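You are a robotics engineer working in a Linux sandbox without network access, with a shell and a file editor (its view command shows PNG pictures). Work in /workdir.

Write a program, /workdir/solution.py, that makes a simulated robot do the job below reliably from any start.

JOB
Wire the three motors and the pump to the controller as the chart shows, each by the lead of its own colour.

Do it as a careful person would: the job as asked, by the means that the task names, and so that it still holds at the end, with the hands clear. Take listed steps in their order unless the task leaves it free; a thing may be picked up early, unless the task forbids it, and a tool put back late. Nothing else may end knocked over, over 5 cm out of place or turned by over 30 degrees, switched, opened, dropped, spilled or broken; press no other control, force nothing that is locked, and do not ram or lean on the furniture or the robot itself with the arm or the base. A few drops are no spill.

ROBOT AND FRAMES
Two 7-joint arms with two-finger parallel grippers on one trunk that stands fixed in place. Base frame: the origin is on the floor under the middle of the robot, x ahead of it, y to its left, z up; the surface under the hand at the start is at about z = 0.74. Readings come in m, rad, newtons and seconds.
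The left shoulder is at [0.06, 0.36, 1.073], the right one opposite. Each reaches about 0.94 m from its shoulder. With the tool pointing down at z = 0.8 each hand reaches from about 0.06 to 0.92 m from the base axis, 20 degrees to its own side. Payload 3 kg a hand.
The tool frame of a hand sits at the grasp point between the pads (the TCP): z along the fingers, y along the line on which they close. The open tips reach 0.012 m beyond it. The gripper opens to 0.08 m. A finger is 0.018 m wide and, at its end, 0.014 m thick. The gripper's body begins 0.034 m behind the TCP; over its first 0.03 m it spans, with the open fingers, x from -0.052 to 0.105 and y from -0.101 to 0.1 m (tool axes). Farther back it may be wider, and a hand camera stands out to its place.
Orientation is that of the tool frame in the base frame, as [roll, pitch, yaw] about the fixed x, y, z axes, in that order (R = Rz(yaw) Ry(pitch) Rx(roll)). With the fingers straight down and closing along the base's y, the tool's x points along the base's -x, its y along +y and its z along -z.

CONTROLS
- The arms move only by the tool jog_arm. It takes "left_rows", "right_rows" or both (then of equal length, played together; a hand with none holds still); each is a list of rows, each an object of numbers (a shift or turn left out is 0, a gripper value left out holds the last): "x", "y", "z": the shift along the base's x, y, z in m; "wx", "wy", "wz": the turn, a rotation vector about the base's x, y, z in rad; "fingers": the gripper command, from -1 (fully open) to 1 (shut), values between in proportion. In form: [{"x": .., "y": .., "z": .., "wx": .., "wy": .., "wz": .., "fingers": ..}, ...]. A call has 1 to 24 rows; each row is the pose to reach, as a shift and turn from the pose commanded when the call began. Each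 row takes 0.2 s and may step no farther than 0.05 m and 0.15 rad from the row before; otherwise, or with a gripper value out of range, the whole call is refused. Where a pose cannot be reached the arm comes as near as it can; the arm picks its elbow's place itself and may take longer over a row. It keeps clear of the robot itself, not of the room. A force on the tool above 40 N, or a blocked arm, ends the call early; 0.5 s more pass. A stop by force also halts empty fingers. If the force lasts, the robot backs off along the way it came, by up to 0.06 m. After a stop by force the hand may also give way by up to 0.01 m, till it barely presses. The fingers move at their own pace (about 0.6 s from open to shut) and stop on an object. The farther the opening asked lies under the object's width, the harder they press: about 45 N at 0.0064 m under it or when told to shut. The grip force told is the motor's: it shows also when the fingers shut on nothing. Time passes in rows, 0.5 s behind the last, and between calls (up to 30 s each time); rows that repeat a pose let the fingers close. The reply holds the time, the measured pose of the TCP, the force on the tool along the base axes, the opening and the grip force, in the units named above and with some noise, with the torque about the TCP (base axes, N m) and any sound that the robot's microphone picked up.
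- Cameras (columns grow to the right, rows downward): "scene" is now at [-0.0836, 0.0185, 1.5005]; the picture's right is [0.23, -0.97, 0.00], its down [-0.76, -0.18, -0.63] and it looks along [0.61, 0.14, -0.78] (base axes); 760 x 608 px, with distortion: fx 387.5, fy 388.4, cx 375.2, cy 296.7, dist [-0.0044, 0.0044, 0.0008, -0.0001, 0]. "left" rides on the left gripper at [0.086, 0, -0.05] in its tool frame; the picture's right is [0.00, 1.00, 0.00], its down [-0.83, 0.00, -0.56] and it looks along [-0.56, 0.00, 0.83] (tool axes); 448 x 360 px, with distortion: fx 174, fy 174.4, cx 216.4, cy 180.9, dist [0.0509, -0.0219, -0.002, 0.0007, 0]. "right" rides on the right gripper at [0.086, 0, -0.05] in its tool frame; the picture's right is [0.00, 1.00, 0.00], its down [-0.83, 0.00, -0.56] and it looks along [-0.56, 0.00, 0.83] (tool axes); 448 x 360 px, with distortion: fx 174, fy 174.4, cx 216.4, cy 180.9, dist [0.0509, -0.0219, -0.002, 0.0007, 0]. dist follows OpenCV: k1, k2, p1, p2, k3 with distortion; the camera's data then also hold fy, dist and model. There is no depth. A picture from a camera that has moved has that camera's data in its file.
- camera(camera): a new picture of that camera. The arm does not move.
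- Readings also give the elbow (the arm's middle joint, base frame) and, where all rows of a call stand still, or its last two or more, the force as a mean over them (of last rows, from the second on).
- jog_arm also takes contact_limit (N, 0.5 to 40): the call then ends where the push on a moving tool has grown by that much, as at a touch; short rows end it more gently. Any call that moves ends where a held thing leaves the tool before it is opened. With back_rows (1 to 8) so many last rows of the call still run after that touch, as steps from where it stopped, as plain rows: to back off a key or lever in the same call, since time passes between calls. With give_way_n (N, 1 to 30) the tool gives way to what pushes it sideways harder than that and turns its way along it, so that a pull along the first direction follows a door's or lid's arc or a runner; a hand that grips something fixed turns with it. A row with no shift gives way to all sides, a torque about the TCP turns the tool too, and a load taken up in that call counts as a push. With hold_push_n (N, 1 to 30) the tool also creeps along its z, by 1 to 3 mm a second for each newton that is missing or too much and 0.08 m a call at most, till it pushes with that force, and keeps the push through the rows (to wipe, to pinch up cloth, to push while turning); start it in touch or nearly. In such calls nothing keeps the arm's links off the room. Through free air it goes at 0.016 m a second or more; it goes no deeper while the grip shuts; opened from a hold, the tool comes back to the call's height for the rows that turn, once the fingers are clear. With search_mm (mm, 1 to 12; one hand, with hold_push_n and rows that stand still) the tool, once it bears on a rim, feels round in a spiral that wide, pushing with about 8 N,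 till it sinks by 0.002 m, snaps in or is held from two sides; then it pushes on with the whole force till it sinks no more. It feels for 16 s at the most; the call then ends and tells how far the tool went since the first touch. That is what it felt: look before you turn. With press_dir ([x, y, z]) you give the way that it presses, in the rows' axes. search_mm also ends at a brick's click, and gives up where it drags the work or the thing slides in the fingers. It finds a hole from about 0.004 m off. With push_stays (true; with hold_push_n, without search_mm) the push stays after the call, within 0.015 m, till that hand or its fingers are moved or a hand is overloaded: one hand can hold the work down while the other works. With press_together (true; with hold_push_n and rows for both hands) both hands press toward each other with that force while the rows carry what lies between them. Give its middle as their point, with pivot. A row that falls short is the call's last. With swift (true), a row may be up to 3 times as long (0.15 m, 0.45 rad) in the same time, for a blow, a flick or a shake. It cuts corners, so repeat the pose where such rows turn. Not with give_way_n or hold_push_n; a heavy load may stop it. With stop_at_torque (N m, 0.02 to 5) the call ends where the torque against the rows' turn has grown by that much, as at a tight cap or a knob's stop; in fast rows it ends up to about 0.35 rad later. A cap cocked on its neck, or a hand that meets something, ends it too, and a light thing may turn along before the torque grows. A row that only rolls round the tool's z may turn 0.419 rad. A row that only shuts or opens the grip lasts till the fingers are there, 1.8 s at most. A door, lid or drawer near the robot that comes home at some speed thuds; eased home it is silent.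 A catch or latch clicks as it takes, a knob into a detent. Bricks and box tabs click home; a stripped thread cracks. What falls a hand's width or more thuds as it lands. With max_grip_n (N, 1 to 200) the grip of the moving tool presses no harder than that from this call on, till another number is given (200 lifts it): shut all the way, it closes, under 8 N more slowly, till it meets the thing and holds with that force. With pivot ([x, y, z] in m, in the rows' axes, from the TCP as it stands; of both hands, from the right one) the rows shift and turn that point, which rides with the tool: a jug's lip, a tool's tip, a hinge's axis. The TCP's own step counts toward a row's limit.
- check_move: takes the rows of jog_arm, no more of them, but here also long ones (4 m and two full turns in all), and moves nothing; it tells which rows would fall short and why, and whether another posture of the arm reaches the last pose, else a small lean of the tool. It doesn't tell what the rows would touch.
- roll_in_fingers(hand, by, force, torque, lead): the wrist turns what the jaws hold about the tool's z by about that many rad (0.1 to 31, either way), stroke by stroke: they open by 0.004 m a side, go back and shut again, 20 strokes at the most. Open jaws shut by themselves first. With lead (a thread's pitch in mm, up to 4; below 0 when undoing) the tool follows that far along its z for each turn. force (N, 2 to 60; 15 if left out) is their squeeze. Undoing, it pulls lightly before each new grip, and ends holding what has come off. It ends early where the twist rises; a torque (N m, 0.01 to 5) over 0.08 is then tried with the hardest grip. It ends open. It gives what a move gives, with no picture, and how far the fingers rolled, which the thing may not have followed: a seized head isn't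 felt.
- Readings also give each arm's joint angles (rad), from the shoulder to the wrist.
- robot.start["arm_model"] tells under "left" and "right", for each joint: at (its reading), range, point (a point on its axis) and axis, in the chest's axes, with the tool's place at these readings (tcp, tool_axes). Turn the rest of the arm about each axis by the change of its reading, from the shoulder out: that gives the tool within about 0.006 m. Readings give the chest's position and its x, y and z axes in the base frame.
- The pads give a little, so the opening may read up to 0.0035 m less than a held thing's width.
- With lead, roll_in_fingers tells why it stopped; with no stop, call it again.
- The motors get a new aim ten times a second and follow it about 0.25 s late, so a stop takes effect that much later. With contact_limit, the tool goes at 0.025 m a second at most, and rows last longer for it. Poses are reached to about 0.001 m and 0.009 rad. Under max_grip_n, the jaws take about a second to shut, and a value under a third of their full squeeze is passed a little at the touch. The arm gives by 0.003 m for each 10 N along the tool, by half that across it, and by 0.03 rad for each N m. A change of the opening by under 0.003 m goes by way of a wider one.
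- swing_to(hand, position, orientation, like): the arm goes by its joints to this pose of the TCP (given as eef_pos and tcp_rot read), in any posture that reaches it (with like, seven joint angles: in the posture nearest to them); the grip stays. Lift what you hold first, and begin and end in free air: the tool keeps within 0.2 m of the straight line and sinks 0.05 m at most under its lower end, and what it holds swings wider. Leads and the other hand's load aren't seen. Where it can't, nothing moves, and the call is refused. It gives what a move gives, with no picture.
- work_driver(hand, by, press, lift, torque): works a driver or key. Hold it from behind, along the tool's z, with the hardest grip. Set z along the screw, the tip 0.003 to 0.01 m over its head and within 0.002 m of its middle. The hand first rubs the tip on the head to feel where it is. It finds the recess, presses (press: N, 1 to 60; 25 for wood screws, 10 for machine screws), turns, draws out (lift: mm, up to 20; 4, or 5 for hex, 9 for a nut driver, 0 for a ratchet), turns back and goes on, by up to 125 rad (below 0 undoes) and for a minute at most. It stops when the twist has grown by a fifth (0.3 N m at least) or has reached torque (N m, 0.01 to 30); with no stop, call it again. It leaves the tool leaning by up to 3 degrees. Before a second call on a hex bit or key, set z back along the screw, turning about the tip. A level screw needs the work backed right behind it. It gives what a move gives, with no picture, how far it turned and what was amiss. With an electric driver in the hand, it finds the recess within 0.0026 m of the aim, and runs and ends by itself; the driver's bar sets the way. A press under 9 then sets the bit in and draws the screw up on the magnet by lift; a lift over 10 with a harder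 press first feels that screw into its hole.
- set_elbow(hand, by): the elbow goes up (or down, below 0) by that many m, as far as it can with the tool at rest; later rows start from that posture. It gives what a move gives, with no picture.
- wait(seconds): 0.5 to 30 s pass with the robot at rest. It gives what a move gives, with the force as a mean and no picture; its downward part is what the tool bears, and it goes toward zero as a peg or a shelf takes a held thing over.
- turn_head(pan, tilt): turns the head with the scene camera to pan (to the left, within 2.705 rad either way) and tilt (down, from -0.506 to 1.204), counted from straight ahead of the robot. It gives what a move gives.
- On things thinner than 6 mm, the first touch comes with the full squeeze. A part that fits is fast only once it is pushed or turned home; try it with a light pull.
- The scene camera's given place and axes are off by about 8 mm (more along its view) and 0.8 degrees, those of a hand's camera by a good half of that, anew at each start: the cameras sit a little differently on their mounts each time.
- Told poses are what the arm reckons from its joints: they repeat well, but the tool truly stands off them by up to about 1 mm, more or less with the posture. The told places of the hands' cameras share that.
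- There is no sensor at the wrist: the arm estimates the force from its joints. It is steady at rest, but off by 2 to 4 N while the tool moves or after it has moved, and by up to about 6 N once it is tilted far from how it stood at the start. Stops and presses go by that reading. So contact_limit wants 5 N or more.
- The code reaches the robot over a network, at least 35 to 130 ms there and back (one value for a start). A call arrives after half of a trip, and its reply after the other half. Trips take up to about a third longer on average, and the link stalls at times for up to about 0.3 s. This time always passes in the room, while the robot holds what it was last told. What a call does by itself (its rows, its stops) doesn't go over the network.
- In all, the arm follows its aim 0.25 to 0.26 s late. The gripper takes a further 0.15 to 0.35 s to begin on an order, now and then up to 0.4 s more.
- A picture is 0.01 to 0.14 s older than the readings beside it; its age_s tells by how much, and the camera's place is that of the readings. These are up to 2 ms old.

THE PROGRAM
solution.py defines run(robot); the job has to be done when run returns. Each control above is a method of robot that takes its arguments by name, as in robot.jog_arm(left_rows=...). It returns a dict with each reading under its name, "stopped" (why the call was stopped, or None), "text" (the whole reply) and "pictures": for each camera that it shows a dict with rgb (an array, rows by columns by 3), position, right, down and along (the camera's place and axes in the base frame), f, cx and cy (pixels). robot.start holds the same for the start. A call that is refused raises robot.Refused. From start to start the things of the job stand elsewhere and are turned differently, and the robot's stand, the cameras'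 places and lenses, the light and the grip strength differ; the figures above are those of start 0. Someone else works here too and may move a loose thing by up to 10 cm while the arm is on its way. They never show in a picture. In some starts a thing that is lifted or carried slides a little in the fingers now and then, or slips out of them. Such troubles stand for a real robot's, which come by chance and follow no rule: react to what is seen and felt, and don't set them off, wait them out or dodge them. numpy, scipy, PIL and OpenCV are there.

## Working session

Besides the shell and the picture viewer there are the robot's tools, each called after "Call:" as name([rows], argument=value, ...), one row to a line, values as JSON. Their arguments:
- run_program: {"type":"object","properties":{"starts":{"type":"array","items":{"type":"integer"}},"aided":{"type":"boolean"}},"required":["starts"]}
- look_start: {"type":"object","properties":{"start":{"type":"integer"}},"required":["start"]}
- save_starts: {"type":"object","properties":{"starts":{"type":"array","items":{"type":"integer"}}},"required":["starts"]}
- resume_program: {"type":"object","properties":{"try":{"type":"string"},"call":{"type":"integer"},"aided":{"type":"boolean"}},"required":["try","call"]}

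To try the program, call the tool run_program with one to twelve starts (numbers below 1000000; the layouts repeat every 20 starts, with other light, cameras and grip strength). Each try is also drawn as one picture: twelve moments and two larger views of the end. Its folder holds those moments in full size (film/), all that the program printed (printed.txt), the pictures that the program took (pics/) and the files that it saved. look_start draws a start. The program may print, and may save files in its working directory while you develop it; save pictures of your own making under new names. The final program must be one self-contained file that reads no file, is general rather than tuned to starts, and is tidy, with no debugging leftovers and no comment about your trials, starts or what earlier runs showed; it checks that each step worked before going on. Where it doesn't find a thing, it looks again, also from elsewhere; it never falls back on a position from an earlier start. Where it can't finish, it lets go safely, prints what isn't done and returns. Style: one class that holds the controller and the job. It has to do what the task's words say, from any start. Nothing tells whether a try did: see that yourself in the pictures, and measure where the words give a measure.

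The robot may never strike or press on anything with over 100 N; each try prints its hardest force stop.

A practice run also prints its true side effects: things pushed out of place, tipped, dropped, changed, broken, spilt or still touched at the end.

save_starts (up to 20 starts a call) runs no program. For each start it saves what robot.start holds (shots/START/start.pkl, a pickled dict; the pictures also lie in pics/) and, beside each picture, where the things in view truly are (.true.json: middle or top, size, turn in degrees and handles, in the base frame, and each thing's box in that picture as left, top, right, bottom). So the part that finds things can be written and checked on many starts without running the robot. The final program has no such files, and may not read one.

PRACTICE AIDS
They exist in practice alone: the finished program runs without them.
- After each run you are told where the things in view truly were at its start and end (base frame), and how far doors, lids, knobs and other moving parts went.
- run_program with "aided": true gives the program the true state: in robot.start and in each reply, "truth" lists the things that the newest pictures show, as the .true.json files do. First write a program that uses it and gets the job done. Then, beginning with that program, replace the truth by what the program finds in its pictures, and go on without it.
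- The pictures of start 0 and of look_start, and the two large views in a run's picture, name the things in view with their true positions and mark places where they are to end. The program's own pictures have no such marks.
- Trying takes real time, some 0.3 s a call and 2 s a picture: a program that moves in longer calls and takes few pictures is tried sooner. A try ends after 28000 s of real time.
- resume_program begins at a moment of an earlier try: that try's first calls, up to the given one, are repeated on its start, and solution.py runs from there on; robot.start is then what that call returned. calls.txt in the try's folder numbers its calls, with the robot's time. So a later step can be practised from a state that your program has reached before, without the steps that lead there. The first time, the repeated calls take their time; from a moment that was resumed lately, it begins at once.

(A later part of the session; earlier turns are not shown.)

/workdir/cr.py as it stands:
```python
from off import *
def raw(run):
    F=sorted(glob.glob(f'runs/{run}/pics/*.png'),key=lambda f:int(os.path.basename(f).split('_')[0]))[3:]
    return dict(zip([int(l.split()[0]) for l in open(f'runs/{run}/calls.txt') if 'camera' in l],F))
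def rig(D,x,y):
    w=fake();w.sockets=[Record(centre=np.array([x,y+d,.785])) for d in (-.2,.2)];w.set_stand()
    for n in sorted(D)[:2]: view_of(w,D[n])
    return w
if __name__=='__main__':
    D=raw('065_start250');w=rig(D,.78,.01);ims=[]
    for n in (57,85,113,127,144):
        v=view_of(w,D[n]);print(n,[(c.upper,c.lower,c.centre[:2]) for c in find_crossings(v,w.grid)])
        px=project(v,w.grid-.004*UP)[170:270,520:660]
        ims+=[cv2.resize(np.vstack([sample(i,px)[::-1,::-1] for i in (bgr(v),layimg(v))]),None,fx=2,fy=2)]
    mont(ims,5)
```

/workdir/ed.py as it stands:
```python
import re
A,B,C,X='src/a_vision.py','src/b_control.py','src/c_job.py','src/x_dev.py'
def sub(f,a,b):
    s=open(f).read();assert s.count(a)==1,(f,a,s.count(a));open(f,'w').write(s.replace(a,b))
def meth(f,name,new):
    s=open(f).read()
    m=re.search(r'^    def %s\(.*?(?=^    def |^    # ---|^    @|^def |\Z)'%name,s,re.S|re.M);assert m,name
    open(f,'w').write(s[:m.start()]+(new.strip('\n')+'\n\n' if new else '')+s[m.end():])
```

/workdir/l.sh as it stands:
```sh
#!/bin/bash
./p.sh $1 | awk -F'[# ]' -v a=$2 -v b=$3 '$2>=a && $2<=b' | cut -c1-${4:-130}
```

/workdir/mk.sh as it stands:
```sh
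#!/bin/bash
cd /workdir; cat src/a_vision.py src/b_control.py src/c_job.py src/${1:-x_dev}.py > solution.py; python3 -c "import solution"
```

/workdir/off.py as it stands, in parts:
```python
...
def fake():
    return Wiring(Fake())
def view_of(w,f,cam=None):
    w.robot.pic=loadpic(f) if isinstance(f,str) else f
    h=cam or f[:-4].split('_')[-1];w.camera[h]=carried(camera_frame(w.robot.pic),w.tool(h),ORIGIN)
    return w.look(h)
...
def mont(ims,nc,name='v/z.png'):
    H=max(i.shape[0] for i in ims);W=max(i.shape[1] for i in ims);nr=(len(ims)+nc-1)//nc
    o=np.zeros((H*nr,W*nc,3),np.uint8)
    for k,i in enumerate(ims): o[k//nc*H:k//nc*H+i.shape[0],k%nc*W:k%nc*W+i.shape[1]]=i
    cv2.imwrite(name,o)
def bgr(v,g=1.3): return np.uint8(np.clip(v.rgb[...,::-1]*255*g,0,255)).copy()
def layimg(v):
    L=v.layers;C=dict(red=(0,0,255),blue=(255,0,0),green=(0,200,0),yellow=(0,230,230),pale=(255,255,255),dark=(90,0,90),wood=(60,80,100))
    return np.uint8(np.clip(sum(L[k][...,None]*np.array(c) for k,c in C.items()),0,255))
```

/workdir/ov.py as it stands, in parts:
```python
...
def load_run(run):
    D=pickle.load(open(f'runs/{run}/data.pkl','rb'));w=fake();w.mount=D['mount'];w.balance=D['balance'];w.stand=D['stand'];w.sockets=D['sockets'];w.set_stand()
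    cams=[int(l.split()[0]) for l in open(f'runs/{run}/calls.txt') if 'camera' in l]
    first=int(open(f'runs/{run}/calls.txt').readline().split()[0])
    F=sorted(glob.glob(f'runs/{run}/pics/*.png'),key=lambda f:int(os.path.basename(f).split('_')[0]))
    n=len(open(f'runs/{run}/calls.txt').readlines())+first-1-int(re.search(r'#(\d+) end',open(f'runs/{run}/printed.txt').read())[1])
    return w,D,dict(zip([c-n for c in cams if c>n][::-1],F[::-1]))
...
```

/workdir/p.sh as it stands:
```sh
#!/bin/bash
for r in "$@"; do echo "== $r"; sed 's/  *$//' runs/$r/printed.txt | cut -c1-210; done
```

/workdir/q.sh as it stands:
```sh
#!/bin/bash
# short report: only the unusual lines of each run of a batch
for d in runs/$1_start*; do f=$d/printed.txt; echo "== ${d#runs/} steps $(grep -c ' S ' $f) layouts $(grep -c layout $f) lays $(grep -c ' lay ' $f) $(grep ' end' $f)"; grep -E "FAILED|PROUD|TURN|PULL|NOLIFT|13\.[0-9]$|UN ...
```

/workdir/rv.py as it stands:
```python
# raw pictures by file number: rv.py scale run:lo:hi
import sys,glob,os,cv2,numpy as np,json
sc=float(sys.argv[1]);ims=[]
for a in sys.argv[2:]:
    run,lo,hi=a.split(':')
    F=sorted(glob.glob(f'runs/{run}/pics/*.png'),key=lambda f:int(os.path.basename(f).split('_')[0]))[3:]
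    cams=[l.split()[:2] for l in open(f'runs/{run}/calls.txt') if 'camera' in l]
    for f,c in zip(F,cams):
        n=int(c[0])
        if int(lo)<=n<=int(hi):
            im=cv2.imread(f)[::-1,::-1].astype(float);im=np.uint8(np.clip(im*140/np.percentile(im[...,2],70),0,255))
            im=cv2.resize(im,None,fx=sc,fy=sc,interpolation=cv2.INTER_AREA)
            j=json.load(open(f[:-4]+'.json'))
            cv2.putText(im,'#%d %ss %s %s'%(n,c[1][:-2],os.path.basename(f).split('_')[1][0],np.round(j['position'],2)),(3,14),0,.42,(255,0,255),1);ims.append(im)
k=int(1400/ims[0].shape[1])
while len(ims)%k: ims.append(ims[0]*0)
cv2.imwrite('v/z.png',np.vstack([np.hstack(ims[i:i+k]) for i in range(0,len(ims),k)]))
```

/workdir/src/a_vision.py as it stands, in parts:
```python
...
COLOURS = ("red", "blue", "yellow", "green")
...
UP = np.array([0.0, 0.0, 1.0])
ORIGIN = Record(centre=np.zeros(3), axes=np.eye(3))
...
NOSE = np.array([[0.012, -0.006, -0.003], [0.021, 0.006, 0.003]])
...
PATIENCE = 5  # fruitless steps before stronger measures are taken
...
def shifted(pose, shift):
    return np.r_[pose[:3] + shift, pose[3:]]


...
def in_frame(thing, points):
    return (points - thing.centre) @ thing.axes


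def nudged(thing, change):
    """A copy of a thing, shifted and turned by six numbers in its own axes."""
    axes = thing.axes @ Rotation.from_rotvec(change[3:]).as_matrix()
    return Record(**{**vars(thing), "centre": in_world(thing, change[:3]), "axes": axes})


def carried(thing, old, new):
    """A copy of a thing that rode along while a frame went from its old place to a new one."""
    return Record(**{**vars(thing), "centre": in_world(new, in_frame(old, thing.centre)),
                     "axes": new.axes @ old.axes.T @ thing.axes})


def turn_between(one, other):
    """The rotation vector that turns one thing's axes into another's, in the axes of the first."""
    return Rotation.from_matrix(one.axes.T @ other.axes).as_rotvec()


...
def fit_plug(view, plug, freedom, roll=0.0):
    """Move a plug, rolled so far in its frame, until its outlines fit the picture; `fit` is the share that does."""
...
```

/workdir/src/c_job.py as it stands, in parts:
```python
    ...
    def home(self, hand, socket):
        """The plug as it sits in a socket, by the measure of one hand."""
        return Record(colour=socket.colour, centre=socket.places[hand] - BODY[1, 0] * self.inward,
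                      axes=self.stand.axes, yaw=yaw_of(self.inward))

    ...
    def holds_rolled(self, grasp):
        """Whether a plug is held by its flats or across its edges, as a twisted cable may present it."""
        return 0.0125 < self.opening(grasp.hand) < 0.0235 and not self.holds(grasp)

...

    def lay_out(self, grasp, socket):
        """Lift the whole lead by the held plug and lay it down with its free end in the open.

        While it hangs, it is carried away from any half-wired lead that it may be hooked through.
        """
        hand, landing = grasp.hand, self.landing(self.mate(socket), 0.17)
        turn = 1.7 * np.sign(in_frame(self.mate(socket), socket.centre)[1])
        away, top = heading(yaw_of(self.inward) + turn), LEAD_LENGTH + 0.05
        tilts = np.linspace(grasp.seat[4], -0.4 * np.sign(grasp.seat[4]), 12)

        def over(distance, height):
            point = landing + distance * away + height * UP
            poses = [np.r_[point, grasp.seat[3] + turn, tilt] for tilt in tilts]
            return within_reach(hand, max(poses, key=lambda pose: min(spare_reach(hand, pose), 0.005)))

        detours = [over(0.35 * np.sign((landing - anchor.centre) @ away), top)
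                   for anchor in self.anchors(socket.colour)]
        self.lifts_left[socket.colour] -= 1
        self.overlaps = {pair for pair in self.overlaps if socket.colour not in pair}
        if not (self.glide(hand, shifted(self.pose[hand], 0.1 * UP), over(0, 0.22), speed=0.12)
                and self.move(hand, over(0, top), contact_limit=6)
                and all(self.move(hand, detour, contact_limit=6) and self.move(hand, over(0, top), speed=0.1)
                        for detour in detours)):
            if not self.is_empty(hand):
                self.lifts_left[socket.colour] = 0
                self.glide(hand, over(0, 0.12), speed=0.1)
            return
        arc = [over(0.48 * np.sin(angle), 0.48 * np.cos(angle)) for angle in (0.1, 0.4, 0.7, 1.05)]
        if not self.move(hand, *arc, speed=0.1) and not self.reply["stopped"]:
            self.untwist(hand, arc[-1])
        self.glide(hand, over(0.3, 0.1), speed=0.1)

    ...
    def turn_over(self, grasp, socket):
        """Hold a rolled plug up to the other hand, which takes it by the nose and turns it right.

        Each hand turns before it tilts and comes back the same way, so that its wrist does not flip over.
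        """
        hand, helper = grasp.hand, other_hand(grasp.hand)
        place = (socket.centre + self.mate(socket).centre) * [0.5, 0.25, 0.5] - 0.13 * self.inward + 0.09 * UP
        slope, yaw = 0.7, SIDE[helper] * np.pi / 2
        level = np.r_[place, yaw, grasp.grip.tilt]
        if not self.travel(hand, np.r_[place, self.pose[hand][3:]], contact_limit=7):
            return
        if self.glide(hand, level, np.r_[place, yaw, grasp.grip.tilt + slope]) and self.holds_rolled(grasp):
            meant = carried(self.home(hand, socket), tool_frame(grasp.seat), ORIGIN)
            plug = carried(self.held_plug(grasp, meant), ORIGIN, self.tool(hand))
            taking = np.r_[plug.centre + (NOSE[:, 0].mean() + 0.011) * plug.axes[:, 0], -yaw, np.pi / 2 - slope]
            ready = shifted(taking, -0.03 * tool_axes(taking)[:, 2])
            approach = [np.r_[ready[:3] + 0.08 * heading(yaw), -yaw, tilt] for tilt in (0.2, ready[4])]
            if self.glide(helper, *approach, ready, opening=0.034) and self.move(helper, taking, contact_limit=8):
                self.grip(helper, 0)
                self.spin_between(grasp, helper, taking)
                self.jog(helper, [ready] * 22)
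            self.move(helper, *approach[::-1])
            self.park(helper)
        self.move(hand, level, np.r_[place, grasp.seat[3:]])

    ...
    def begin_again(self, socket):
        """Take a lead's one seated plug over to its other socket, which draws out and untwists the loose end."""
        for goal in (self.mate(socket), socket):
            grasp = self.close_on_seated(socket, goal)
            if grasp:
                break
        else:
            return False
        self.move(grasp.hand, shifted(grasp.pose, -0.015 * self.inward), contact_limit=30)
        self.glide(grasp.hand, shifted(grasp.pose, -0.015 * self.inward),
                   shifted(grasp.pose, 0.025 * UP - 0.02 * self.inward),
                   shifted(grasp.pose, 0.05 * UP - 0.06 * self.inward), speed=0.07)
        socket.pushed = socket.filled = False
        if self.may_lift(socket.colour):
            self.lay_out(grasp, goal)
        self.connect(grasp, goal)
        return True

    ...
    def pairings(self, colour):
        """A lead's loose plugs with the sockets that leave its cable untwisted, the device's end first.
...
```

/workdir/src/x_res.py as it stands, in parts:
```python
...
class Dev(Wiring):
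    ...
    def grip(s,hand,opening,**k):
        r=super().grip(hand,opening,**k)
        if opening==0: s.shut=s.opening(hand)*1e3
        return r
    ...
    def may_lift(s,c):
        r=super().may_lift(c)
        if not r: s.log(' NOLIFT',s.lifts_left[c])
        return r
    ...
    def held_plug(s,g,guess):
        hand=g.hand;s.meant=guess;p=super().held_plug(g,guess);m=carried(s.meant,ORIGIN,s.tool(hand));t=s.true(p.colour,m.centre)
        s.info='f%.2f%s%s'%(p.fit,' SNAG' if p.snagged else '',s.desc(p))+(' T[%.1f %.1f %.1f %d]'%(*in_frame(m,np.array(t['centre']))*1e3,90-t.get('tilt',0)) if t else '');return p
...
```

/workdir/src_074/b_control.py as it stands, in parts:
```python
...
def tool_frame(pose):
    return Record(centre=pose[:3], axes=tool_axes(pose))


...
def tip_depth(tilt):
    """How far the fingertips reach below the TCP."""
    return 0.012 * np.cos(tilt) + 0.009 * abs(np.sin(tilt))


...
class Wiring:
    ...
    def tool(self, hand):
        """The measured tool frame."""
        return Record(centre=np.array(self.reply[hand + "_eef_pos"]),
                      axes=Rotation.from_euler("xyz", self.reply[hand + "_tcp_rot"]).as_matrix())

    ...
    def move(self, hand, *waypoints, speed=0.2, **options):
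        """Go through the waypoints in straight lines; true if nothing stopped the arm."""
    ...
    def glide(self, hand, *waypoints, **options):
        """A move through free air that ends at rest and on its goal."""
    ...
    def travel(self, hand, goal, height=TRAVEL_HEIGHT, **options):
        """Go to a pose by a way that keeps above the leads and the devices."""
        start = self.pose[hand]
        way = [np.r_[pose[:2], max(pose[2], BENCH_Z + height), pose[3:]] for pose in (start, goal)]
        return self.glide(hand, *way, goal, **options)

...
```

```bash
cd /workdir && rm -rf src_077; cp -r src src_077; ./q.sh 077 9 | grep -v SWING | grep -v "it sank"; ./l.sh 077_start499 40 1100 130 | grep -v SWING | head -110
```

```text
== 077_start440 steps 10 layouts 2 lays 2 #380 end
#260  grasp r L t0 ti0.18 c0.0 (262,106) 13.5
#279  TURN 17.5 f0.73[-4.6 -0.1 3.2 0]
#302    ~ touch  (135,-134,18)
== 077_start447 steps 11 layouts 3 lays 2 #110    ~ None ['SHORT row 3 (row 3: joint 1, 7 at its end (1 is at the shoulder); short by 0.008 m and 0.122 rad)'] (188,-38,220)
#111    ~ None ['SHORT row 1 (row 1: joint 1, 7 at its end (1 is at the shoulder); short by 0.018 m and 0.07 rad)'] (187,-38,220)
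#364 end
#110    ~ None ['SHORT row 3 (row 3: joint 1, 7 at its end (1 is at the shoulder); short by 0.008 m and 0.122 rad)'] (188,-38,220)
#111    ~ None ['SHORT row 1 (row 1: joint 1, 7 at its end (1 is at the shoulder); short by 0.018 m and 0.07 rad)'] (187,-38,220)
#144   UNSOUND f0.78[11.2 -0.6 -3.5 -1] (175,-161,72)
#201    ~ touch  (133,39,26)
#204  grasp y R t0 ti0.05 fl5 c1.6 (133,39) FAILED -1.0
== 077_start448 steps 12 layouts 2 lays 4 #409 end
#70    ~ touch  (151,-138,17)
#317   UNSOUND f0.73[-3.9 -0.2 5.8 -1] (168,0,72)
#335    ~ the force on the tool passed its limit at 40 N (the readings  (218,14,16)
#339   UNSOUND f0.06 SNAG[-0.8 1.6 -0.4 3] (218,14,70)
== 077_start450 steps 10 layouts 3 lays 1 #392 end
#234 S b(94,-116)122 b(57,-93)120 MISSING
#234  PULL red
#234  PULL False (150,-90)
#234  UNPLUG red
#238    ~ None ['heard: pop'] (33,288,54)
== 077_start451 steps 11 layouts 2 lays 2 #423 end
#288    ~ None ['heard: pop'] (190,-26,227)
#330  grasp b L t0 ti0.18 c0.0 (16,180) FAILED 0.0
== 077_start454 steps 9 layouts 2 lays 1 #343 end
== 077_start455 steps 18 layouts 2 lays 1 #530 end
#218  AIM not seen r(163,4)-112/1.13
#228  PULL red
#234  grasp r R t0 ti0.25 op24 c2.3 (132,67) FAILED 0.0
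#234  PULL False (132,67)
#243  AIM not seen r(164,4)-112/1.15
#251  PULL red
#259  PULL True (163,-21)
== 077_start459 steps 10 layouts 2 lays 2 #346 end
#109  grasp y R t0 ti0.18 c0.0 (147,-28) 13.2
#127  TURN 17.2 f0.51[-5.7 -0.2 3.1 1]
== 077_start468 steps 11 layouts 2 lays 3 #392 end
#191  grasp y R t0 ti0.18 c0.0 (148,-39) 13.3
#212  TURN 17.4 f0.56[-5.8 -0.3 3.3 -1]
#240   UNSOUND f0.77[0.3 0.3 -1.7 -17] (82,53,78)
== 077_start479 steps 11 layouts 2 lays 3 #384 end
#126  grasp y R t0 ti0.18 c0.0 (124,-22) 13.6
#143  TURN 17.0 f0.66[-2.7 -0.2 3.6 10]
#310   UNSOUND f0.62[4.9 -0.2 -9.9 -41] (82,-53,78)
== 077_start499 steps 30 layouts 3 lays 4 #1493 end
#117  grasp y R t0 ti0.18 c0.0 (126,-21) 13.5
#134    ~ None ['heard: thud'] (130,-36,135)
#141  TURN 0.0 f0.63[-7.7 -0.0 2.4 27]
#160  grasp y R t0 ti0.18 c0.0 (124,-9) 13.2
#186  TURN 0.0 f0.55 SNAG[-9.9 0.1 -2.6 30]
#371    ~ None ['SHORT row 9 (row 9: the arm is stretched; short by 0.019 m and 0.035 rad)'] (154,-206,538)
== 077_start519 steps 10 layouts 2 lays 2 #352 end
#112  grasp y R t0 ti0.18 c0.0 (138,-31) 13.3
#134  TURN 17.1 f0.47[-5.4 -0.5 1.4 2]
#49 stand [0.68 0.01 0.74] 0.28 L-R [ 0.1 -0.1 -0.7]
#54 S b(110,-71)118 b(71,-51)118 g(198,-6)74 g(240,9)72 r(183,73)-112 r(224,88)-112 y(93,35)-110 y(51,20)-112
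#62  grasp y L t90 ti0.00 fl11 op38 c2.0 (92,35) 22.8
#65  lay (136,37)
#73 S b(109,-71)118 b(71,-51)118 g(198,-6)72 g(240,9)70 r(183,73)-112 r(225,88)-114 y(136,38)-122 y(51,20)-114
#81  grasp y R t180 ti-0.30 c0.8 (134,44) 17.2
#83  layout (150,-6)
#93   push [0.2 0.1 0.2] f0.90[0.4 0.1 -0.2 3] q -0.1 -0.4
#109 S b(71,-49)114 b(107,-69)108 g(199,-5)72 g(241,10)76 r(225,89)-110 r(184,74)-112 y(124,-19)92
#117  grasp y R t0 ti0.18 c0.0 (126,-21) 13.5
#134    ~ None ['heard: thud'] (130,-36,135)
#141  TURN 0.0 f0.63[-7.7 -0.0 2.4 27]
#143  lay (125,54)
#152 S b(109,-70)120 b(70,-49)118 g(199,-4)72 g(240,10)76 r(184,75)-110 r(225,90)-110 y(123,-6)74
#160  grasp y R t0 ti0.18 c0.0 (124,-9) 13.2
#186  TURN 0.0 f0.55 SNAG[-9.9 0.1 -2.6 30]
#187  lay (125,74)
#194 S b(70,-50)122 b(109,-70)120 g(197,-8)68 g(241,10)72 r(184,75)-110 r(226,90)-110 y(36,-76)-10
#204  grasp y R t180 ti-0.45 fl5 c6.4 e-10 (42,-75) 17.2
#211   push [0.3 -0.1 -0.6] f0.94[1.7 0.2 1.5 10] q 0.0 -1.2
#220 S b(109,-70)120 b(70,-49)120 g(241,10)70 g(197,-7)64 r(184,75)-110 r(225,90)-110
#227  grasp r L t0 ti0.18 c0.0 (182,78) 17.5
#239   push [2.7 0.8 -0.4] f0.68[-0.4 -0.3 -1.3 -4] q 0.1 -0.3
#246 S b(109,-71)118 b(70,-50)120 g(240,8)74 g(195,-9)72 r(214,135)-76
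#252  grasp r L t0 ti0.18 c0.0 (215,140) 17.2
#264   push [-0.3 -0.2 0.4] f0.82[-1.2 -0.0 -0.1 -1] q 2.2 1.1
#276 S b(110,-70)118 b(70,-50)118 g(240,9)74 g(196,-8)68
#283  grasp b L t90 ti0.00 fl11 op38 c2.0 (110,-71) 22.8
#284  lay (189,-153)
#295 S b(186,-136)178 b(71,-50)118 g(240,9)72 g(196,-8)66
#303  grasp b L t180 ti-0.30 fl5 c3.6 (180,-137) 17.2
#305  layout (150,-74)
#317   push [-1.3 0.8 -4.1] f0.74[-1.7 0.1 -2.7 18] q -0.8 -1.1
#331 S b(131,-70)-68 g(240,9)74 g(196,-9)68/1.15
#339  grasp b L t0 ti0.18 c0.0 (134,-66) 17.5
#348   push [1.8 -0.3 -3.8] f0.66[0.3 -0.2 -0.9 19] q -0.5 0.2
#355 S g(240,9)72 g(197,-9)68
#365  grasp g L t0 ti0.18 c0.0 (242,4) 17.5
#367  layout (150,-210)
#371    ~ None ['SHORT row 9 (row 9: the arm is stretched; short by 0.019 m and 0.035 rad)'] (154,-206,538)
#379   push [0.8 -0.9 0.4] f0.77[1.2 -0.1 -2.6 -5] q -0.3 0.2
#403 S  MISSING
#403  PULL green
#403  PULL False (150,-90)
#403  UNPLUG green
#409  grasp g R t0 ti0.18 op23 c0.0 (17,-18) 17.2
#410    ~ None ['heard: pop'] (32,-17,54)
#413  NOLIFT 0
#420   push [-1.4 -0.1 1.5] f0.76[-0.4 -0.2 0.2 -0] q -0.1 0.0
#436 I g1.32 y1.14 b1.18 . r1.10 y1.14 b1.36 r1.28 latched 7
#441  grasp r L t0 ti0.18 op23 c0.0 (17,18) 17.5
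#472 S  MISSING
#472  PULL green
#472  PULL False (150,-90)
#472  UNPLUG green
#478  grasp g R t0 ti0.18 c0.0 (17,-290) 17.2
#479    ~ None ['heard: pop'] (32,-289,52)
#482  NOLIFT 0
#489   push [-0.7 0.2 0.4] f0.66[-2.1 -0.3 0.7 -1] q -0.1 -0.0
#503 I . y1.13 b1.27 g1.55 r1.24 y1.19 b1.34 r1.23 latched 7
#533 S  MISSING
#533  PULL green
#533  PULL False (150,-90)
#533  UNPLUG green
#539  grasp g R t0 ti0.18 op23 c0.0 (17,-18) 17.2
#540    ~ None ['heard: pop'] (33,-18,54)
#541  NOLIFT 0
#548   push [-1.2 0.2 1.1] f0.71[0.5 -0.1 -0.3 0] q -0.0 -0.0
#561 I g1.33 y1.12 b1.32 . r1.12 y1.16 b1.37 r1.29 latched 7
#588 S  MISSING
#588  PULL green
#588  PULL False (150,-90)
#588  UNPLUG green
#592  grasp g R t0 ti0.18 c0.0 (17,-290) 17.2
#593    ~ None ['heard: pop'] (32,-291,52)
#594  NOLIFT 0
#603   push [0.3 0.2 -0.1] f0.63[-1.8 -0.3 1.4 1] q -0.1 -0.1
#617 I . y1.11 b1.30 g1.47 r1.22 y1.18 b1.31 r1.26 latched 7
#644 S  MISSING
#644  PULL green
#644  PULL False (150,-90)
#644  UNPLUG green
#650  grasp g R t0 ti0.18 op23 c0.0 (17,-18) 17.2
#651    ~ None ['heard: pop'] (32,-16,54)
#654  NOLIFT 0
#661   push [-1.0 0.2 0.7] f0.77[0.7 -0.1 -0.1 -1] q 0.0 -0.1
#675 I g1.31 y1.11 b1.32 . r1.11 y1.13 b1.38 r1.27 latched 7
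#704 S  MISSING
#704  PULL green
#704  PULL False (150,-90)
#704  UNPLUG green
#710  grasp g R t0 ti0.18 c0.0 (17,-290) 17.5
#711    ~ None ['heard: pop'] (31,-290,52)
#714  NOLIFT 0
#721   push [0.3 0.1 -0.2] f0.58[-1.5 -0.3 1.7 0] q -0.1 -0.1
#741 I . y1.11 b1.22 g1.46 r1.19 y1.14 b1.34 r1.28 latched 7
#770 S  MISSING
#770  PULL green
#770  PULL False (150,-90)
#770  UNPLUG green
#776  grasp g R t0 ti0.18 op23 c0.0 (17,-18) 17.2
#777    ~ None ['heard: pop'] (32,-18,53)
#778  NOLIFT 0
#783   push [-0.2 -0.2 1.8] f0.74[0.6 -0.1 -0.3 -5] q 0.1 -0.1
#799 I g1.32 y1.09 b1.40 . r1.18 y1.16 b1.34 r1.28 latched 7
#806  grasp y R t0 ti0.18 c0.0 (18,-180) 17.2
#838 S  MISSING
#838  PULL green
#838  PULL False (150,-90)
#838  UNPLUG green
```

```bash
cd /workdir && grep -h " TURN" runs/0[67]*/printed.txt | cut -c1-70 | sort -k3 -n | awk '{$1="";print}' | tr '\n' ';'; echo; sed -n '117,190p' runs/077_start499/calls.txt | awk '{printf "%s %s %s;",$1,$2,substr($4,1,3)}'; python3 rv.py 0.75 077_start499:112:194 077_start499:367:390
```

```text
 TURN 0.0 f0.63[-7.7 -0.0 2.4 27]; TURN 0.0 f0.57[-7.3 0.1 -1.8 27]; TURN 0.0 f0.55 SNAG[-9.9 0.1 -2.6 30]; TURN 17.0 f0.66[-2.7 -0.2 3.6 10]; TURN 17.1 f0.47[-5.4 -0.5 1.4 2]; TURN 17.1 f0.48[0.2 0.6 -0.1 -2]; TURN 17.2 f0.51[-5.7 -0.2 3.1 1]; TURN 17.2 f0.46[-6.2 -0.2 2.4 3]; TURN 17.2 f0.49[-4.1 -0.5 2.3 2]; TURN 17.3 f0.56[-2.9 0.2 0.8 1]; TURN 17.3 f0.68[-1.9 -0.3 2.2 0]; TURN 17.3 f0.64[-1.9 0.4 1.7 -1]; TURN 17.3 f0.70[-3.4 -0.1 2.2 1]; TURN 17.4 f0.51[-1.9 0.0 1.5 2]; TURN 17.4 f0.56[-5.8 -0.3 3.3 -1]; TURN 17.4 f0.69[-4.9 -0.1 2.4 -3]; TURN 17.5 f0.60[-5.0 0.1 1.7 1]; TURN 17.5 f0.69[-4.7 -0.1 2.8 -3]; TURN 17.5 f0.73[-4.6 -0.1 3.2 0]; TURN 17.5 f0.57[-0.7 0.5 1.4 2]; TURN 17.8 f0.68[-1.6 0.3 2.5 -16];
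117 204.6 jog;118 206.2 jog;119 206.4 cam;120 210.1 jog;121 211.2 wai;122 212.1 jog;123 214.1 jog;124 215.3 wai;125 216.1 jog;126 216.2 cam;127 224.5 jog;128 225.6 wai;129 227.4 jog;130 228.7 jog;131 229.9 jog;132 233.7 jog;133 234.9 jog;134 236.1 jog;135 241.2 jog;136 243.4 jog;137 247.3 jog;138 248.4 wai;139 249.3 jog;140 254.8 swi;141 259.5 jog;142 261.3 jog;143 262.6 wai;144 264.1 jog;145 265.5 jog;146 266.7 wai;147 267.5 jog;148 269.6 jog;149 270.7 wai;150 271.5 jog;151 272.7 wai;152 272.8 cam;153 276.8 jog;154 277.9 wai;155 278.1 cam;156 279.8 jog;157 281.0 wai;158 281.8 jog;159 283.9 jog;160 285.1 jog;161 286.9 jog;162 288.0 wai;163 288.9 jog;164 289.0 cam;165 294.1 jog;166 296.1 jog;167 302.0 jog;168 306.8 jog;169 307.0 cam;170 314.9 jog;171 316.0 wai;172 316.9 jog;173 318.7 jog;174 320.0 jog;175 321.4 jog;176 326.3 jog;177 331.9 jog;178 333.1 jog;179 336.2 jog;180 337.4 jog;181 338.7 jog;182 343.7 jog;183 346.0 jog;184 349.8 jog;185 351.0 wai;186 355.6 jog;187 357.5 jog;188 358.7 jog;189 360.2 jog;190 361.3 wai;
```

View /workdir/v/z.png

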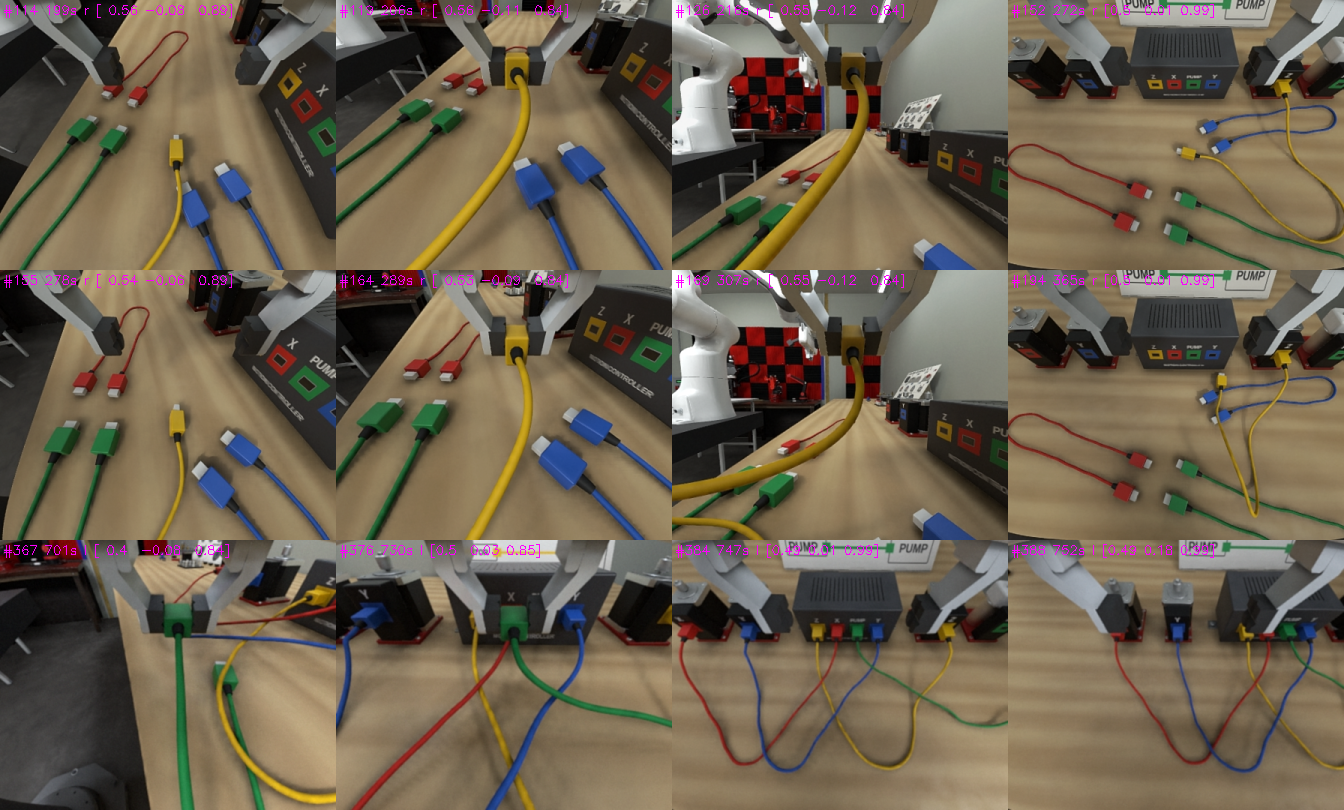

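```bash
cd /workdir && cat > t27.py <<'E'
from cr import *
from ov import load_run
import re
ims=[]
for f in sorted(glob.glob('runs/0[67]*/printed.txt')):
    run=f.split('/')[1];L=open(f).read().splitlines()
    for i,l in enumerate(L):
        if ' TURN' not in l: continue
        g=[x for x in L[:i] if ' grasp ' in x][-1];lo,hi=int(g.split()[0][1:]),int(l.split()[0][1:])
        col=[c for c in COLOURS if c[0]==g.split()[2]][0];tilt=float(re.search(r'ti([-\d.]+)',g)[1]);fl=.005 if 'fl5' in g else .002;op=float(g.split()[-1])
        w,D,F=load_run(run);out=[]
        for n in [k for k in sorted(F) if lo<k<hi][:2]:
            h=F[n][:-4].split('_')[-1]
            cam=D.get('camera',fake().camera)[h];m=w.mount[h];w.mount[h]=np.zeros(6);tool=carried(ORIGIN,cam,view_of(w,F[n]));w.mount[h]=m;v=view_of(w,F[n])
            pose=np.r_[-.0035-.009*abs(np.sin(tilt)),0,fl+tip_depth(tilt)-.007,0,tilt]
            guess=carried(Record(colour=col,centre=np.zeros(3),axes=np.eye(3)),tool_frame(pose),ORIGIN)
            o=[]
            for pitch in (0,.25):
                start=nudged(carried(guess,ORIGIN,tool),np.array([0,0,0,0,pitch,0]));fr=[0.006, 0.003, 0.006, .2, 0.3, 0.02]
                b=fit_plug(v,fit_plug(v,start,fr,np.pi/2),fr,np.pi/2);p=carried(b,tool,ORIGIN)
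                o.append('f%.2f[%.0f %.0f %.0f]'%(b.fit,*in_frame(guess,p.centre)[::2]*1e3,np.degrees(turn_between(guess,p)[1])))
            out.append(' '.join(o))
            if l.split()[2]=='0.0' or len(ims)<4:
                c=(slice(240,320),slice(170,270));ims+=[cv2.resize(k[c][::-1,::-1],None,fx=1.7,fy=1.7,interpolation=cv2.INTER_CUBIC) for k in (bgr(v,1.5),layimg(v))]
        print(run[9:],tilt,' | '.join(out),'||',l[6:])
mont(ims,8)
E
python3 t27.py
```

```text
120 0.18 f0.76[2 1 1] f0.73[1 1 1] | f0.53[2 1 2] f0.50[2 -2 14] || URN 17.5 f0.57[-0.7 0.5 1.4 2]
210 0.18 f0.75[-0 2 -16] f0.73[-0 2 -16] | f0.68[0 2 -16] f0.53[2 -1 -1] || TURN 17.8 f0.68[-1.6 0.3 2.5 -16]
219 0.18 f0.74[2 0 1] f0.73[2 0 1] | f0.51[0 1 2] f0.50[-1 1 3] || TURN 17.4 f0.51[-1.9 0.0 1.5 2]
220 0.18 f0.69[1 1 -1] f0.69[1 1 -1] | f0.64[0 1 -1] f0.66[0 1 -1] || TURN 17.3 f0.64[-1.9 0.4 1.7 -1]
239 0.18 f0.77[0 -0 -1] f0.75[0 -0 -1] | f0.56[-1 0 1] f0.55[-1 0 1] || TURN 17.3 f0.56[-2.9 0.2 0.8 1]
271 0.18 f0.79[-1 -0 -1] f0.79[-1 -0 -1] | f0.48[2 -1 -2] f0.46[3 -1 -2] || TURN 17.1 f0.48[0.2 0.6 -0.1 -2]
260 0.18 f0.65[-2 2 0] f0.66[-2 2 0] | f0.68[-3 2 -3] f0.61[-2 1 1] || TURN 17.5 f0.69[-4.7 -0.1 2.8 -3]
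290 0.05 f0.72[1 0 -0] f0.72[1 0 -0] | f0.68[-0 1 0] f0.67[-0 1 0] || TURN 17.3 f0.68[-1.9 -0.3 2.2 0]
290 0.18 f0.84[-1 1 0] f0.81[-1 1 0] | f0.70[-2 1 1] f0.71[-2 1 1] || TURN 17.3 f0.70[-3.4 -0.1 2.2 1]
299 0.18 f0.66[-1 1 1] f0.55[-1 1 4] | f0.41[-4 2 2] f0.47[-4 0 10] || TURN 0.0 f0.57[-7.3 0.1 -1.8 27]
299 0.18 f0.64[-2 1 1] f0.64[-2 1 1] | f0.39[-4 2 3] f0.46[-4 2 3] || TURN 17.2 f0.46[-6.2 -0.2 2.4 3]
340 0.18 f0.71[-1 1 -1] f0.71[-2 1 -1] | f0.69[-3 2 -3] f0.69[-3 2 -3] || TURN 17.4 f0.69[-4.9 -0.1 2.4 -3]
348 0.05 f0.71[0 -0 -1] f0.71[0 -0 -1] | f0.49[-3 1 2] f0.50[-3 1 2] || TURN 17.2 f0.49[-4.1 -0.5 2.3 2]
359 0.18 f0.76[-1 1 -0] f0.76[-1 1 -0] | f0.60[-3 1 1] f0.61[-3 1 1] || TURN 17.5 f0.60[-5.0 0.1 1.7 1]
440 0.18 f0.70[-2 2 -0] f0.71[-2 2 -0] | f0.73[-3 3 0] f0.62[-2 2 4] || TURN 17.5 f0.73[-4.6 -0.1 3.2 0]
459 0.18 f0.67[-2 2 -1] f0.66[-2 2 -0] | f0.51[-4 2 1] f0.50[-4 2 1] || TURN 17.2 f0.51[-5.7 -0.2 3.1 1]
468 0.18 f0.48[-1 2 1] f0.50[-1 2 2] | f0.56[-4 3 -1] f0.57[-4 3 -1] || TURN 17.4 f0.56[-5.8 -0.3 3.3 -1]
479 0.18 f0.63[-1 3 9] f0.61[-1 3 8] | f0.60[-1 3 10] f0.66[-1 3 10] || TURN 17.0 f0.66[-2.7 -0.2 3.6 10]
499 0.18 f0.77[-4 5 10] f0.50[-5 2 25] | f0.40[-6 1 2] f0.63[-6 2 27] || TURN 0.0 f0.63[-7.7 -0.0 2.4 27]
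499 0.18 f0.69[-3 1 1] f0.67[-3 1 0] | f0.49[-5 3 -2] f0.44[-5 3 -1] || TURN 0.0 f0.55 SNAG[-9.9 0.1 -2.6 30]
519 0.18 f0.68[-2 1 0] f0.66[-2 1 1] | f0.47[-4 1 2] f0.27[-3 5 -0] || TURN 17.1 f0.47[-5.4 -0.5 1.4 2]
```

View /workdir/v/z.png

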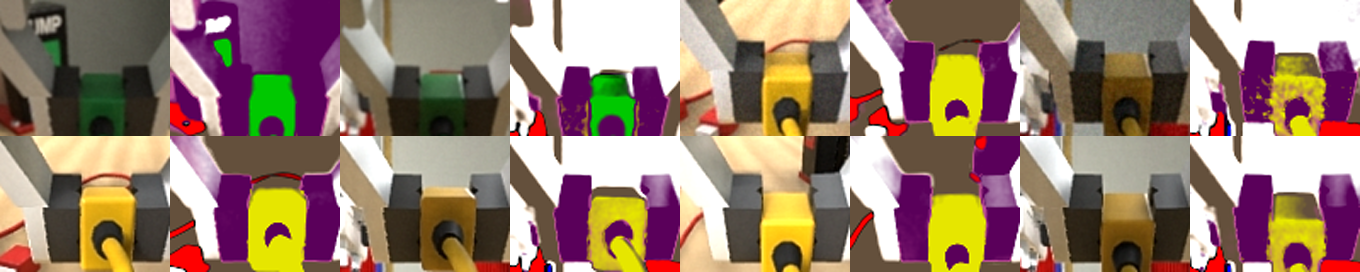

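```bash
cd /workdir && python3 - <<'E'
from ed import *
sub(C,'''        if not self.travel(hand, np.r_[place, self.pose[hand][3:]], contact_limit=7):
            return
        if self.glide(hand, level, np.r_[place, yaw, grasp.grip.tilt + slope]) and self.holds_rolled(grasp):
            meant = carried(self.home(hand, socket), tool_frame(grasp.seat), ORIGIN)
            plug = carried(self.held_plug(grasp, meant), ORIGIN, self.tool(hand))
            taking = np.r_[plug.centre + (NOSE[:, 0].mean() + 0.011) * plug.axes[:, 0], -yaw, np.pi / 2 - slope]
''','''        if not self.travel(hand, np.r_[place, self.pose[hand][3:]], contact_limit=7):
            return
        held = self.held_plug(grasp, carried(self.home(hand, socket), tool_frame(grasp.seat), ORIGIN))
        if self.glide(hand, level, np.r_[place, yaw, grasp.grip.tilt + slope]) and self.holds_rolled(grasp):
            plug = carried(held, ORIGIN, self.tool(hand))
            taking = np.r_[plug.centre + (NOSE[:, 0].mean() + 0.01) * plug.axes[:, 0], -yaw, np.pi / 2 - slope]
''')
sub(C,'''        if not (self.glide(hand, shifted(self.pose[hand], 0.1 * UP), over(0, 0.22), speed=0.12)
                and self.move(hand, over(0, top), contact_limit=6)
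                and all(self.move(hand, detour, contact_limit=6) and self.move(hand, over(0, top), speed=0.1)
                        for detour in detours)):
''','''        if not (self.glide(hand, shifted(self.pose[hand], 0.1 * UP), over(0, 0.22), speed=0.12)
                and self.tow(hand, over(0, top), contact_limit=6)
                and all(self.tow(hand, detour, contact_limit=6) and self.tow(hand, over(0, top), speed=0.1)
                        for detour in detours)):
''')
sub(C,'''    def lay_out(self, grasp, socket):
''','''    def tow(self, hand, pose, **options):
        """Carry a lead as near to a pose as the arm gets; false if the lead is caught or lost on the way."""
        self.move(hand, pose, **options)
        return not self.reply["stopped"]

    def lay_out(self, grasp, socket):
''')
sub(C,'''        socket.pushed = socket.filled = False
        if self.may_lift(socket.colour):
''','''        socket.pushed = socket.filled = False
        astray = not self.pairings(socket.colour) and self.steps[socket.colour] > PATIENCE
        if astray or self.may_lift(socket.colour):
''')
E
cat > hdr.txt <<'E'
robot.start['right_joint angles']=[0.2, -0.3, 0.1, 2.4, 0.0, 1.0, 0.4];robot.start['left_joint angles']=[0.2, -0.2, 0.1, 2.5, 0.0, 0.9, 0.3]
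E
(cat hdr.txt; echo "w.current='green';w.steps['green']=5;w.lifts_left['green']=0;w.wire();w.park(w.active)") | python3 res.py 077_start499 01111111 left
```

```text
(no output)
```

Call:
resume_program(try="077_start499", call=383)

```text
start 499: the program ran to its end; ended at 1156 s after 193 calls; force stops 0; side effects: none; picture: runs/078_start499/film.png
truly, at the start (base frame, m): red lead middle [0.522, 0.223, 0.742]; red plug middle [0.454, 0.097, 0.747], turned 160.0 degrees; red plug middle [0.496, 0.082, 0.747], turned 160.0 degrees; blue lead middle [0.624, -0.187, 0.742]; blue plug middle [0.57, -0.061, 0.747], turned 27.0 degrees; blue plug middle [0.609, -0.041, 0.747], turned 27.0 degrees; yellow lead middle [0.661, 0.158, 0.769]; yellow plug middle [0.586, 0.044, 0.747], turned 160.0 degrees; yellow plug middle [0.628, 0.029, 0.747], turned 160.0 degrees; green lead middle [0.415, -0.124, 0.742]; green plug middle [0.439, 0.017, 0.747], turned -19.0 degrees; green plug middle [0.481, 0.003, 0.747], turned -19.0 degrees
truly, at the end (base frame, m): red lead middle [0.546, 0.165, 0.759]; red plug middle [0.667, 0.029, 0.785], turned -92.0 degrees; red plug middle [0.668, 0.3, 0.785], turned -89.0 degrees; blue lead middle [0.543, 0.085, 0.76]; blue plug middle [0.668, 0.19, 0.785], turned -90.0 degrees; blue plug middle [0.668, -0.044, 0.784], turned -90.0 degrees; yellow lead middle [0.543, -0.046, 0.759]; yellow plug middle [0.668, -0.17, 0.785], turned -90.0 degrees; yellow plug middle [0.668, 0.064, 0.784], turned -90.0 degrees; green lead middle [0.576, -0.162, 0.759]; green plug middle [0.668, -0.28, 0.785], turned -90.0 degrees; green plug middle [0.668, -0.007, 0.785], turned -91.0 degrees
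```

```bash
cd /workdir && ./l.sh 078_start499 0 300 130 | grep -v SWING; (cat hdr.txt; echo "w.current='yellow';w.steps['yellow']=2;w.wire();w.park(w.active)") | python3 res.py 077_start499 01000000 right
```

```text
== 078_start499
#25 S  MISSING
#25  PULL green
#25  PULL False (150,-90)
#25  UNPLUG green
#31  grasp g R t0 ti0.18 op23 c0.0 (17,-18) 17.2
#32    ~ None ['heard: pop'] (32,-18,54)
#33  layout (150,-58)
#45   push [-0.9 0.5 1.0] f0.73[1.7 -0.2 -2.0 -4] q -0.3 0.4
#65 I g1.34 y1.10 b1.28 . r1.24 y1.23 b1.35 r1.21 latched 7
#70 S g(168,-66)70
#78  grasp g L t0 ti0.18 c0.0 (170,-71) 17.2
#91   push [2.9 0.1 0.1] f0.61[1.8 -0.0 -1.7 2] q -0.3 0.2
#110 I g1.31 y1.14 b1.38 g1.43 r1.27 y1.28 b1.34 r1.19 latched 8
#125 G b0.1/0.4 r1.7/0.5 b-1.6/0.4 g0.2/0.5 r-1.0/0.5 y-0.3/0.6 g-0.6/0.6 y-0.8/0.6 PROUD bb
#132  grasp b L t0 ti0.18 c0.0 (16,180) 17.2
#140  grasp b L t0 ti0.18 op23 c0.0 (17,-54) 17.2
#163 I g1.35 y1.09 b1.29 g1.46 r1.29 y1.22 b1.46 r1.21 latched 8
#180 G b1.1/0.4 r1.3/0.5 b-0.8/0.4 g0.0/0.5 r-0.9/0.5 y0.3/0.5 g-0.8/0.6 y-0.7/0.6
#185  grasp y R t0 ti0.18 c0.0 (18,-180) 17.2
#193 end
```

Call:
resume_program(try="077_start499", call=109)

```text
start 499: the program ran to its end; ended at 665 s after 256 calls; force stops 0; side effects: none; picture: runs/079_start499/film.png
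truly, at the start (base frame, m): red lead middle [0.522, 0.223, 0.742]; red plug middle [0.454, 0.097, 0.747], turned 160.0 degrees; red plug middle [0.496, 0.082, 0.747], turned 160.0 degrees; blue lead middle [0.624, -0.187, 0.742]; blue plug middle [0.57, -0.061, 0.747], turned 27.0 degrees; blue plug middle [0.609, -0.041, 0.747], turned 27.0 degrees; yellow lead middle [0.661, 0.158, 0.769]; yellow plug middle [0.586, 0.044, 0.747], turned 160.0 degrees; yellow plug middle [0.628, 0.029, 0.747], turned 160.0 degrees; green lead middle [0.415, -0.124, 0.742]; green plug middle [0.439, 0.017, 0.747], turned -19.0 degrees; green plug middle [0.481, 0.003, 0.747], turned -19.0 degrees
truly, at the end (base frame, m): red lead middle [0.546, 0.163, 0.761]; red plug middle [0.668, 0.028, 0.785], turned -91.0 degrees; red plug middle [0.668, 0.3, 0.785], turned -89.0 degrees; blue lead middle [0.543, 0.086, 0.758]; blue plug middle [0.668, 0.19, 0.785], turned -90.0 degrees; blue plug middle [0.668, -0.044, 0.785], turned -90.0 degrees; yellow lead middle [0.544, -0.057, 0.757]; yellow plug middle [0.668, -0.17, 0.785], turned -90.0 degrees; yellow plug middle [0.668, 0.064, 0.785], turned 91.0 degrees; green lead middle [0.546, -0.145, 0.761]; green plug middle [0.668, -0.008, 0.785], turned -90.0 degrees; green plug middle [0.668, -0.28, 0.785], turned -90.0 degrees
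```

```bash
cd /workdir && ./l.sh 079_start499 0 300 130 | grep -E "TURN|~|layout" | grep -v SWING; grep -h -A2 "passed its limit" runs/0[3-7]*/printed.txt | cut -c1-130; ./l.sh 077_start448 300 360; ./l.sh 077_start455 195 400 | grep -v SWING
```

```text
#42  TURN 17.2 f0.72[-4.8 -0.0 4.7 9]
#145  layout (150,-14)
#59    ~ the force on the tool passed its limit at 40 N (the readings  (4,111,97)
#61  grasp y L t90 ti0.55 fl10 op38 c2.7 (29,114) FAILED -1.0
#66 S b(73,-40)66 b(32,-55)68 g(153,-131)84 g(197,-126)84 r(185,43)-120 r(224,65)-122 y(30,114)-82 y(73,110)-88 
--
#67    ~ the force on the tool passed its limit at 40 N (the readings  (6,117,97)
#73  grasp y L t90 ti0.55 fl10 op38 c5.6 (30,114) 22.8
#76  lay (230,140)
--
#58    ~ the force on the tool passed its limit at 40 N (the readings  (2,112,97)
#62  grasp y L t90 ti0.55 fl10 op38 c2.8 (29,113) FAILED -1.0
#65 S b(31,-56)66 b(73,-40)66 g(152,-132)84 g(196,-126)84 r(184,43)-120 r(222,64)-122 y(72,110)-88 y(29,113)-82 
--
#71    ~ the force on the tool passed its limit at 40 N (the readings  (2,112,97)
#73  grasp y L t90 ti0.55 fl10 op38 c5.8 (29,113) FAILED -1.0
#78 S b(73,-40)66 b(31,-56)66 g(153,-132)84 g(196,-126)84 r(184,43)-118 r(223,64)-120 y(29,113)-82 y(72,110)-88 
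--
#67    ~ the force on the tool passed its limit at 45 N (the readings  (124,-235,32)
#67 -1 (9,21|-2) (9,18|6) (9,18|7) (11,18|4) (13,18|5) (14,18|6) (17,18|6) (17,18|10) (17,18|10) (17,18|14) 0.0034
#67 end
--
#224    ~ the force on the tool passed its limit at 40 N (the readings  (114,-87,26)
#224  grasp b L t-90 ti-0.55 fl10 op38 c2.7 (115,-87) 22.9
#225  lay (162,-80)
--
#411    ~ the force on the tool passed its limit at 40 N (the readings  (75,-47,26)
#413  grasp b L t-90 s0.18 ti0.00 fl11 op38 c9.0 (75,-47) FAILED 10.8
#416 S b(44,-72)68 b(69,-46)68 
--
#335    ~ the force on the tool passed its limit at 40 N (the readings  (218,14,16)
#335  grasp b L t0 ti0.18 c0.0 (218,14) 17.5
#339   UNSOUND f0.06 SNAG[-0.8 1.6 -0.4 3] (218,14,70)
#306 S b(166,-1)-60
#314  grasp b L t0 ti0.05 fl5 c3.0 (168,0) 17.5
#317   UNSOUND f0.73[-3.9 -0.2 5.8 -1] (168,0,72)
#317  lay (218,12)
#327 S b(218,10)-72
#335    ~ the force on the tool passed its limit at 40 N (the readings  (218,14,16)
#335  grasp b L t0 ti0.18 c0.0 (218,14) 17.5
#339   UNSOUND f0.06 SNAG[-0.8 1.6 -0.4 3] (218,14,70)
#339  lay (165,42)
#348 S b(215,10)-72
#356  grasp b L t0 ti0.18 c0.0 (215,15) 17.5
#199   push [4.0 0.4 -3.0] f0.59[5.4 0.1 2.3 18] q -0.6 0.3
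#213 S b(83,-53)72 b(44,-72)72 r(182,12)-124 r(163,4)-112/1.13
#218  AIM not seen r(163,4)-112/1.13
#228 S b(83,-54)72 b(44,-72)72 r(183,12)-124 r(164,4)-112/1.15
#228  PULL red
#234  grasp r R t0 ti0.25 op24 c2.3 (132,67) FAILED 0.0
#234  PULL False (132,67)
#243  AIM not seen r(164,4)-112/1.15
#251 S b(44,-72)72 b(83,-53)72 r(181,12)-120 r(165,8)-96
#251  PULL red
#254  grasp r R t180 s0.35 ti0.25 op29 c1.5 (168,39) 4.9
#259  PULL True (163,-21)
#265 S b(44,-72)72 b(83,-53)72 r(185,-40)-118 r(149,-51)-66
#278  grasp r R t90 ti0.00 fl11 op38 c3.9 (149,-51) FAILED 2.9
#286 S b(44,-72)72 b(82,-53)76 r(150,-58)-78 r(194,-35)-126
#296  grasp r L t0 ti0.30 c0.4 (154,-52) 17.3
#305   push [1.7 0.3 0.3] f0.79[1.1 -0.0 -0.7 -0] q -0.4 1.0
#316 S b(45,-71)66 b(84,-52)70 r(216,-42)-122
#323  grasp r L t0 ti0.18 c0.0 (214,-39) 17.5
#336   push [0.5 -0.5 0.3] f0.75[0.5 0.0 2.1 -3] q -0.7 0.7
#350 I g1.39 y1.15 . g1.36 r1.17 y1.14 . r1.17 latched 6
#356 S b(45,-71)72 b(84,-52)70
#356  PULL blue
#359  grasp b L t0 ti0.00 op24 c0.0 (137,-191) 2.9
#360    ~ touch  (211,-152,35)
#362  PULL True (211,-152)
#365 S b(46,-71)54 b(103,-53)26
#370    ~ touch  (156,-66,20)
#374  grasp b L t0 s-0.30 ti0.18 op24 c7.2 e-50 (107,-55) FAILED -1.0
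#380 S b(45,-71)52 b(103,-53)28
#380  PULL blue
#384  grasp b L t0 s-0.35 ti0.25 op29 c0.6 (92,-132) 2.7
#388  PULL True (149,-92)
#394 S b(78,-62)34 b(102,-54)30
#394  PULL blue
#399  grasp b L t0 ti0.00 op24 c0.0 (195,-220) 3.0
```

```bash
cd /workdir && ./mk.sh x_dev && awk 'length>120{print FILENAME": "FNR": "length}' src/[abc]_*.py; rm -rf src_080; cp -r src src_080
```

```text
(no output)
```

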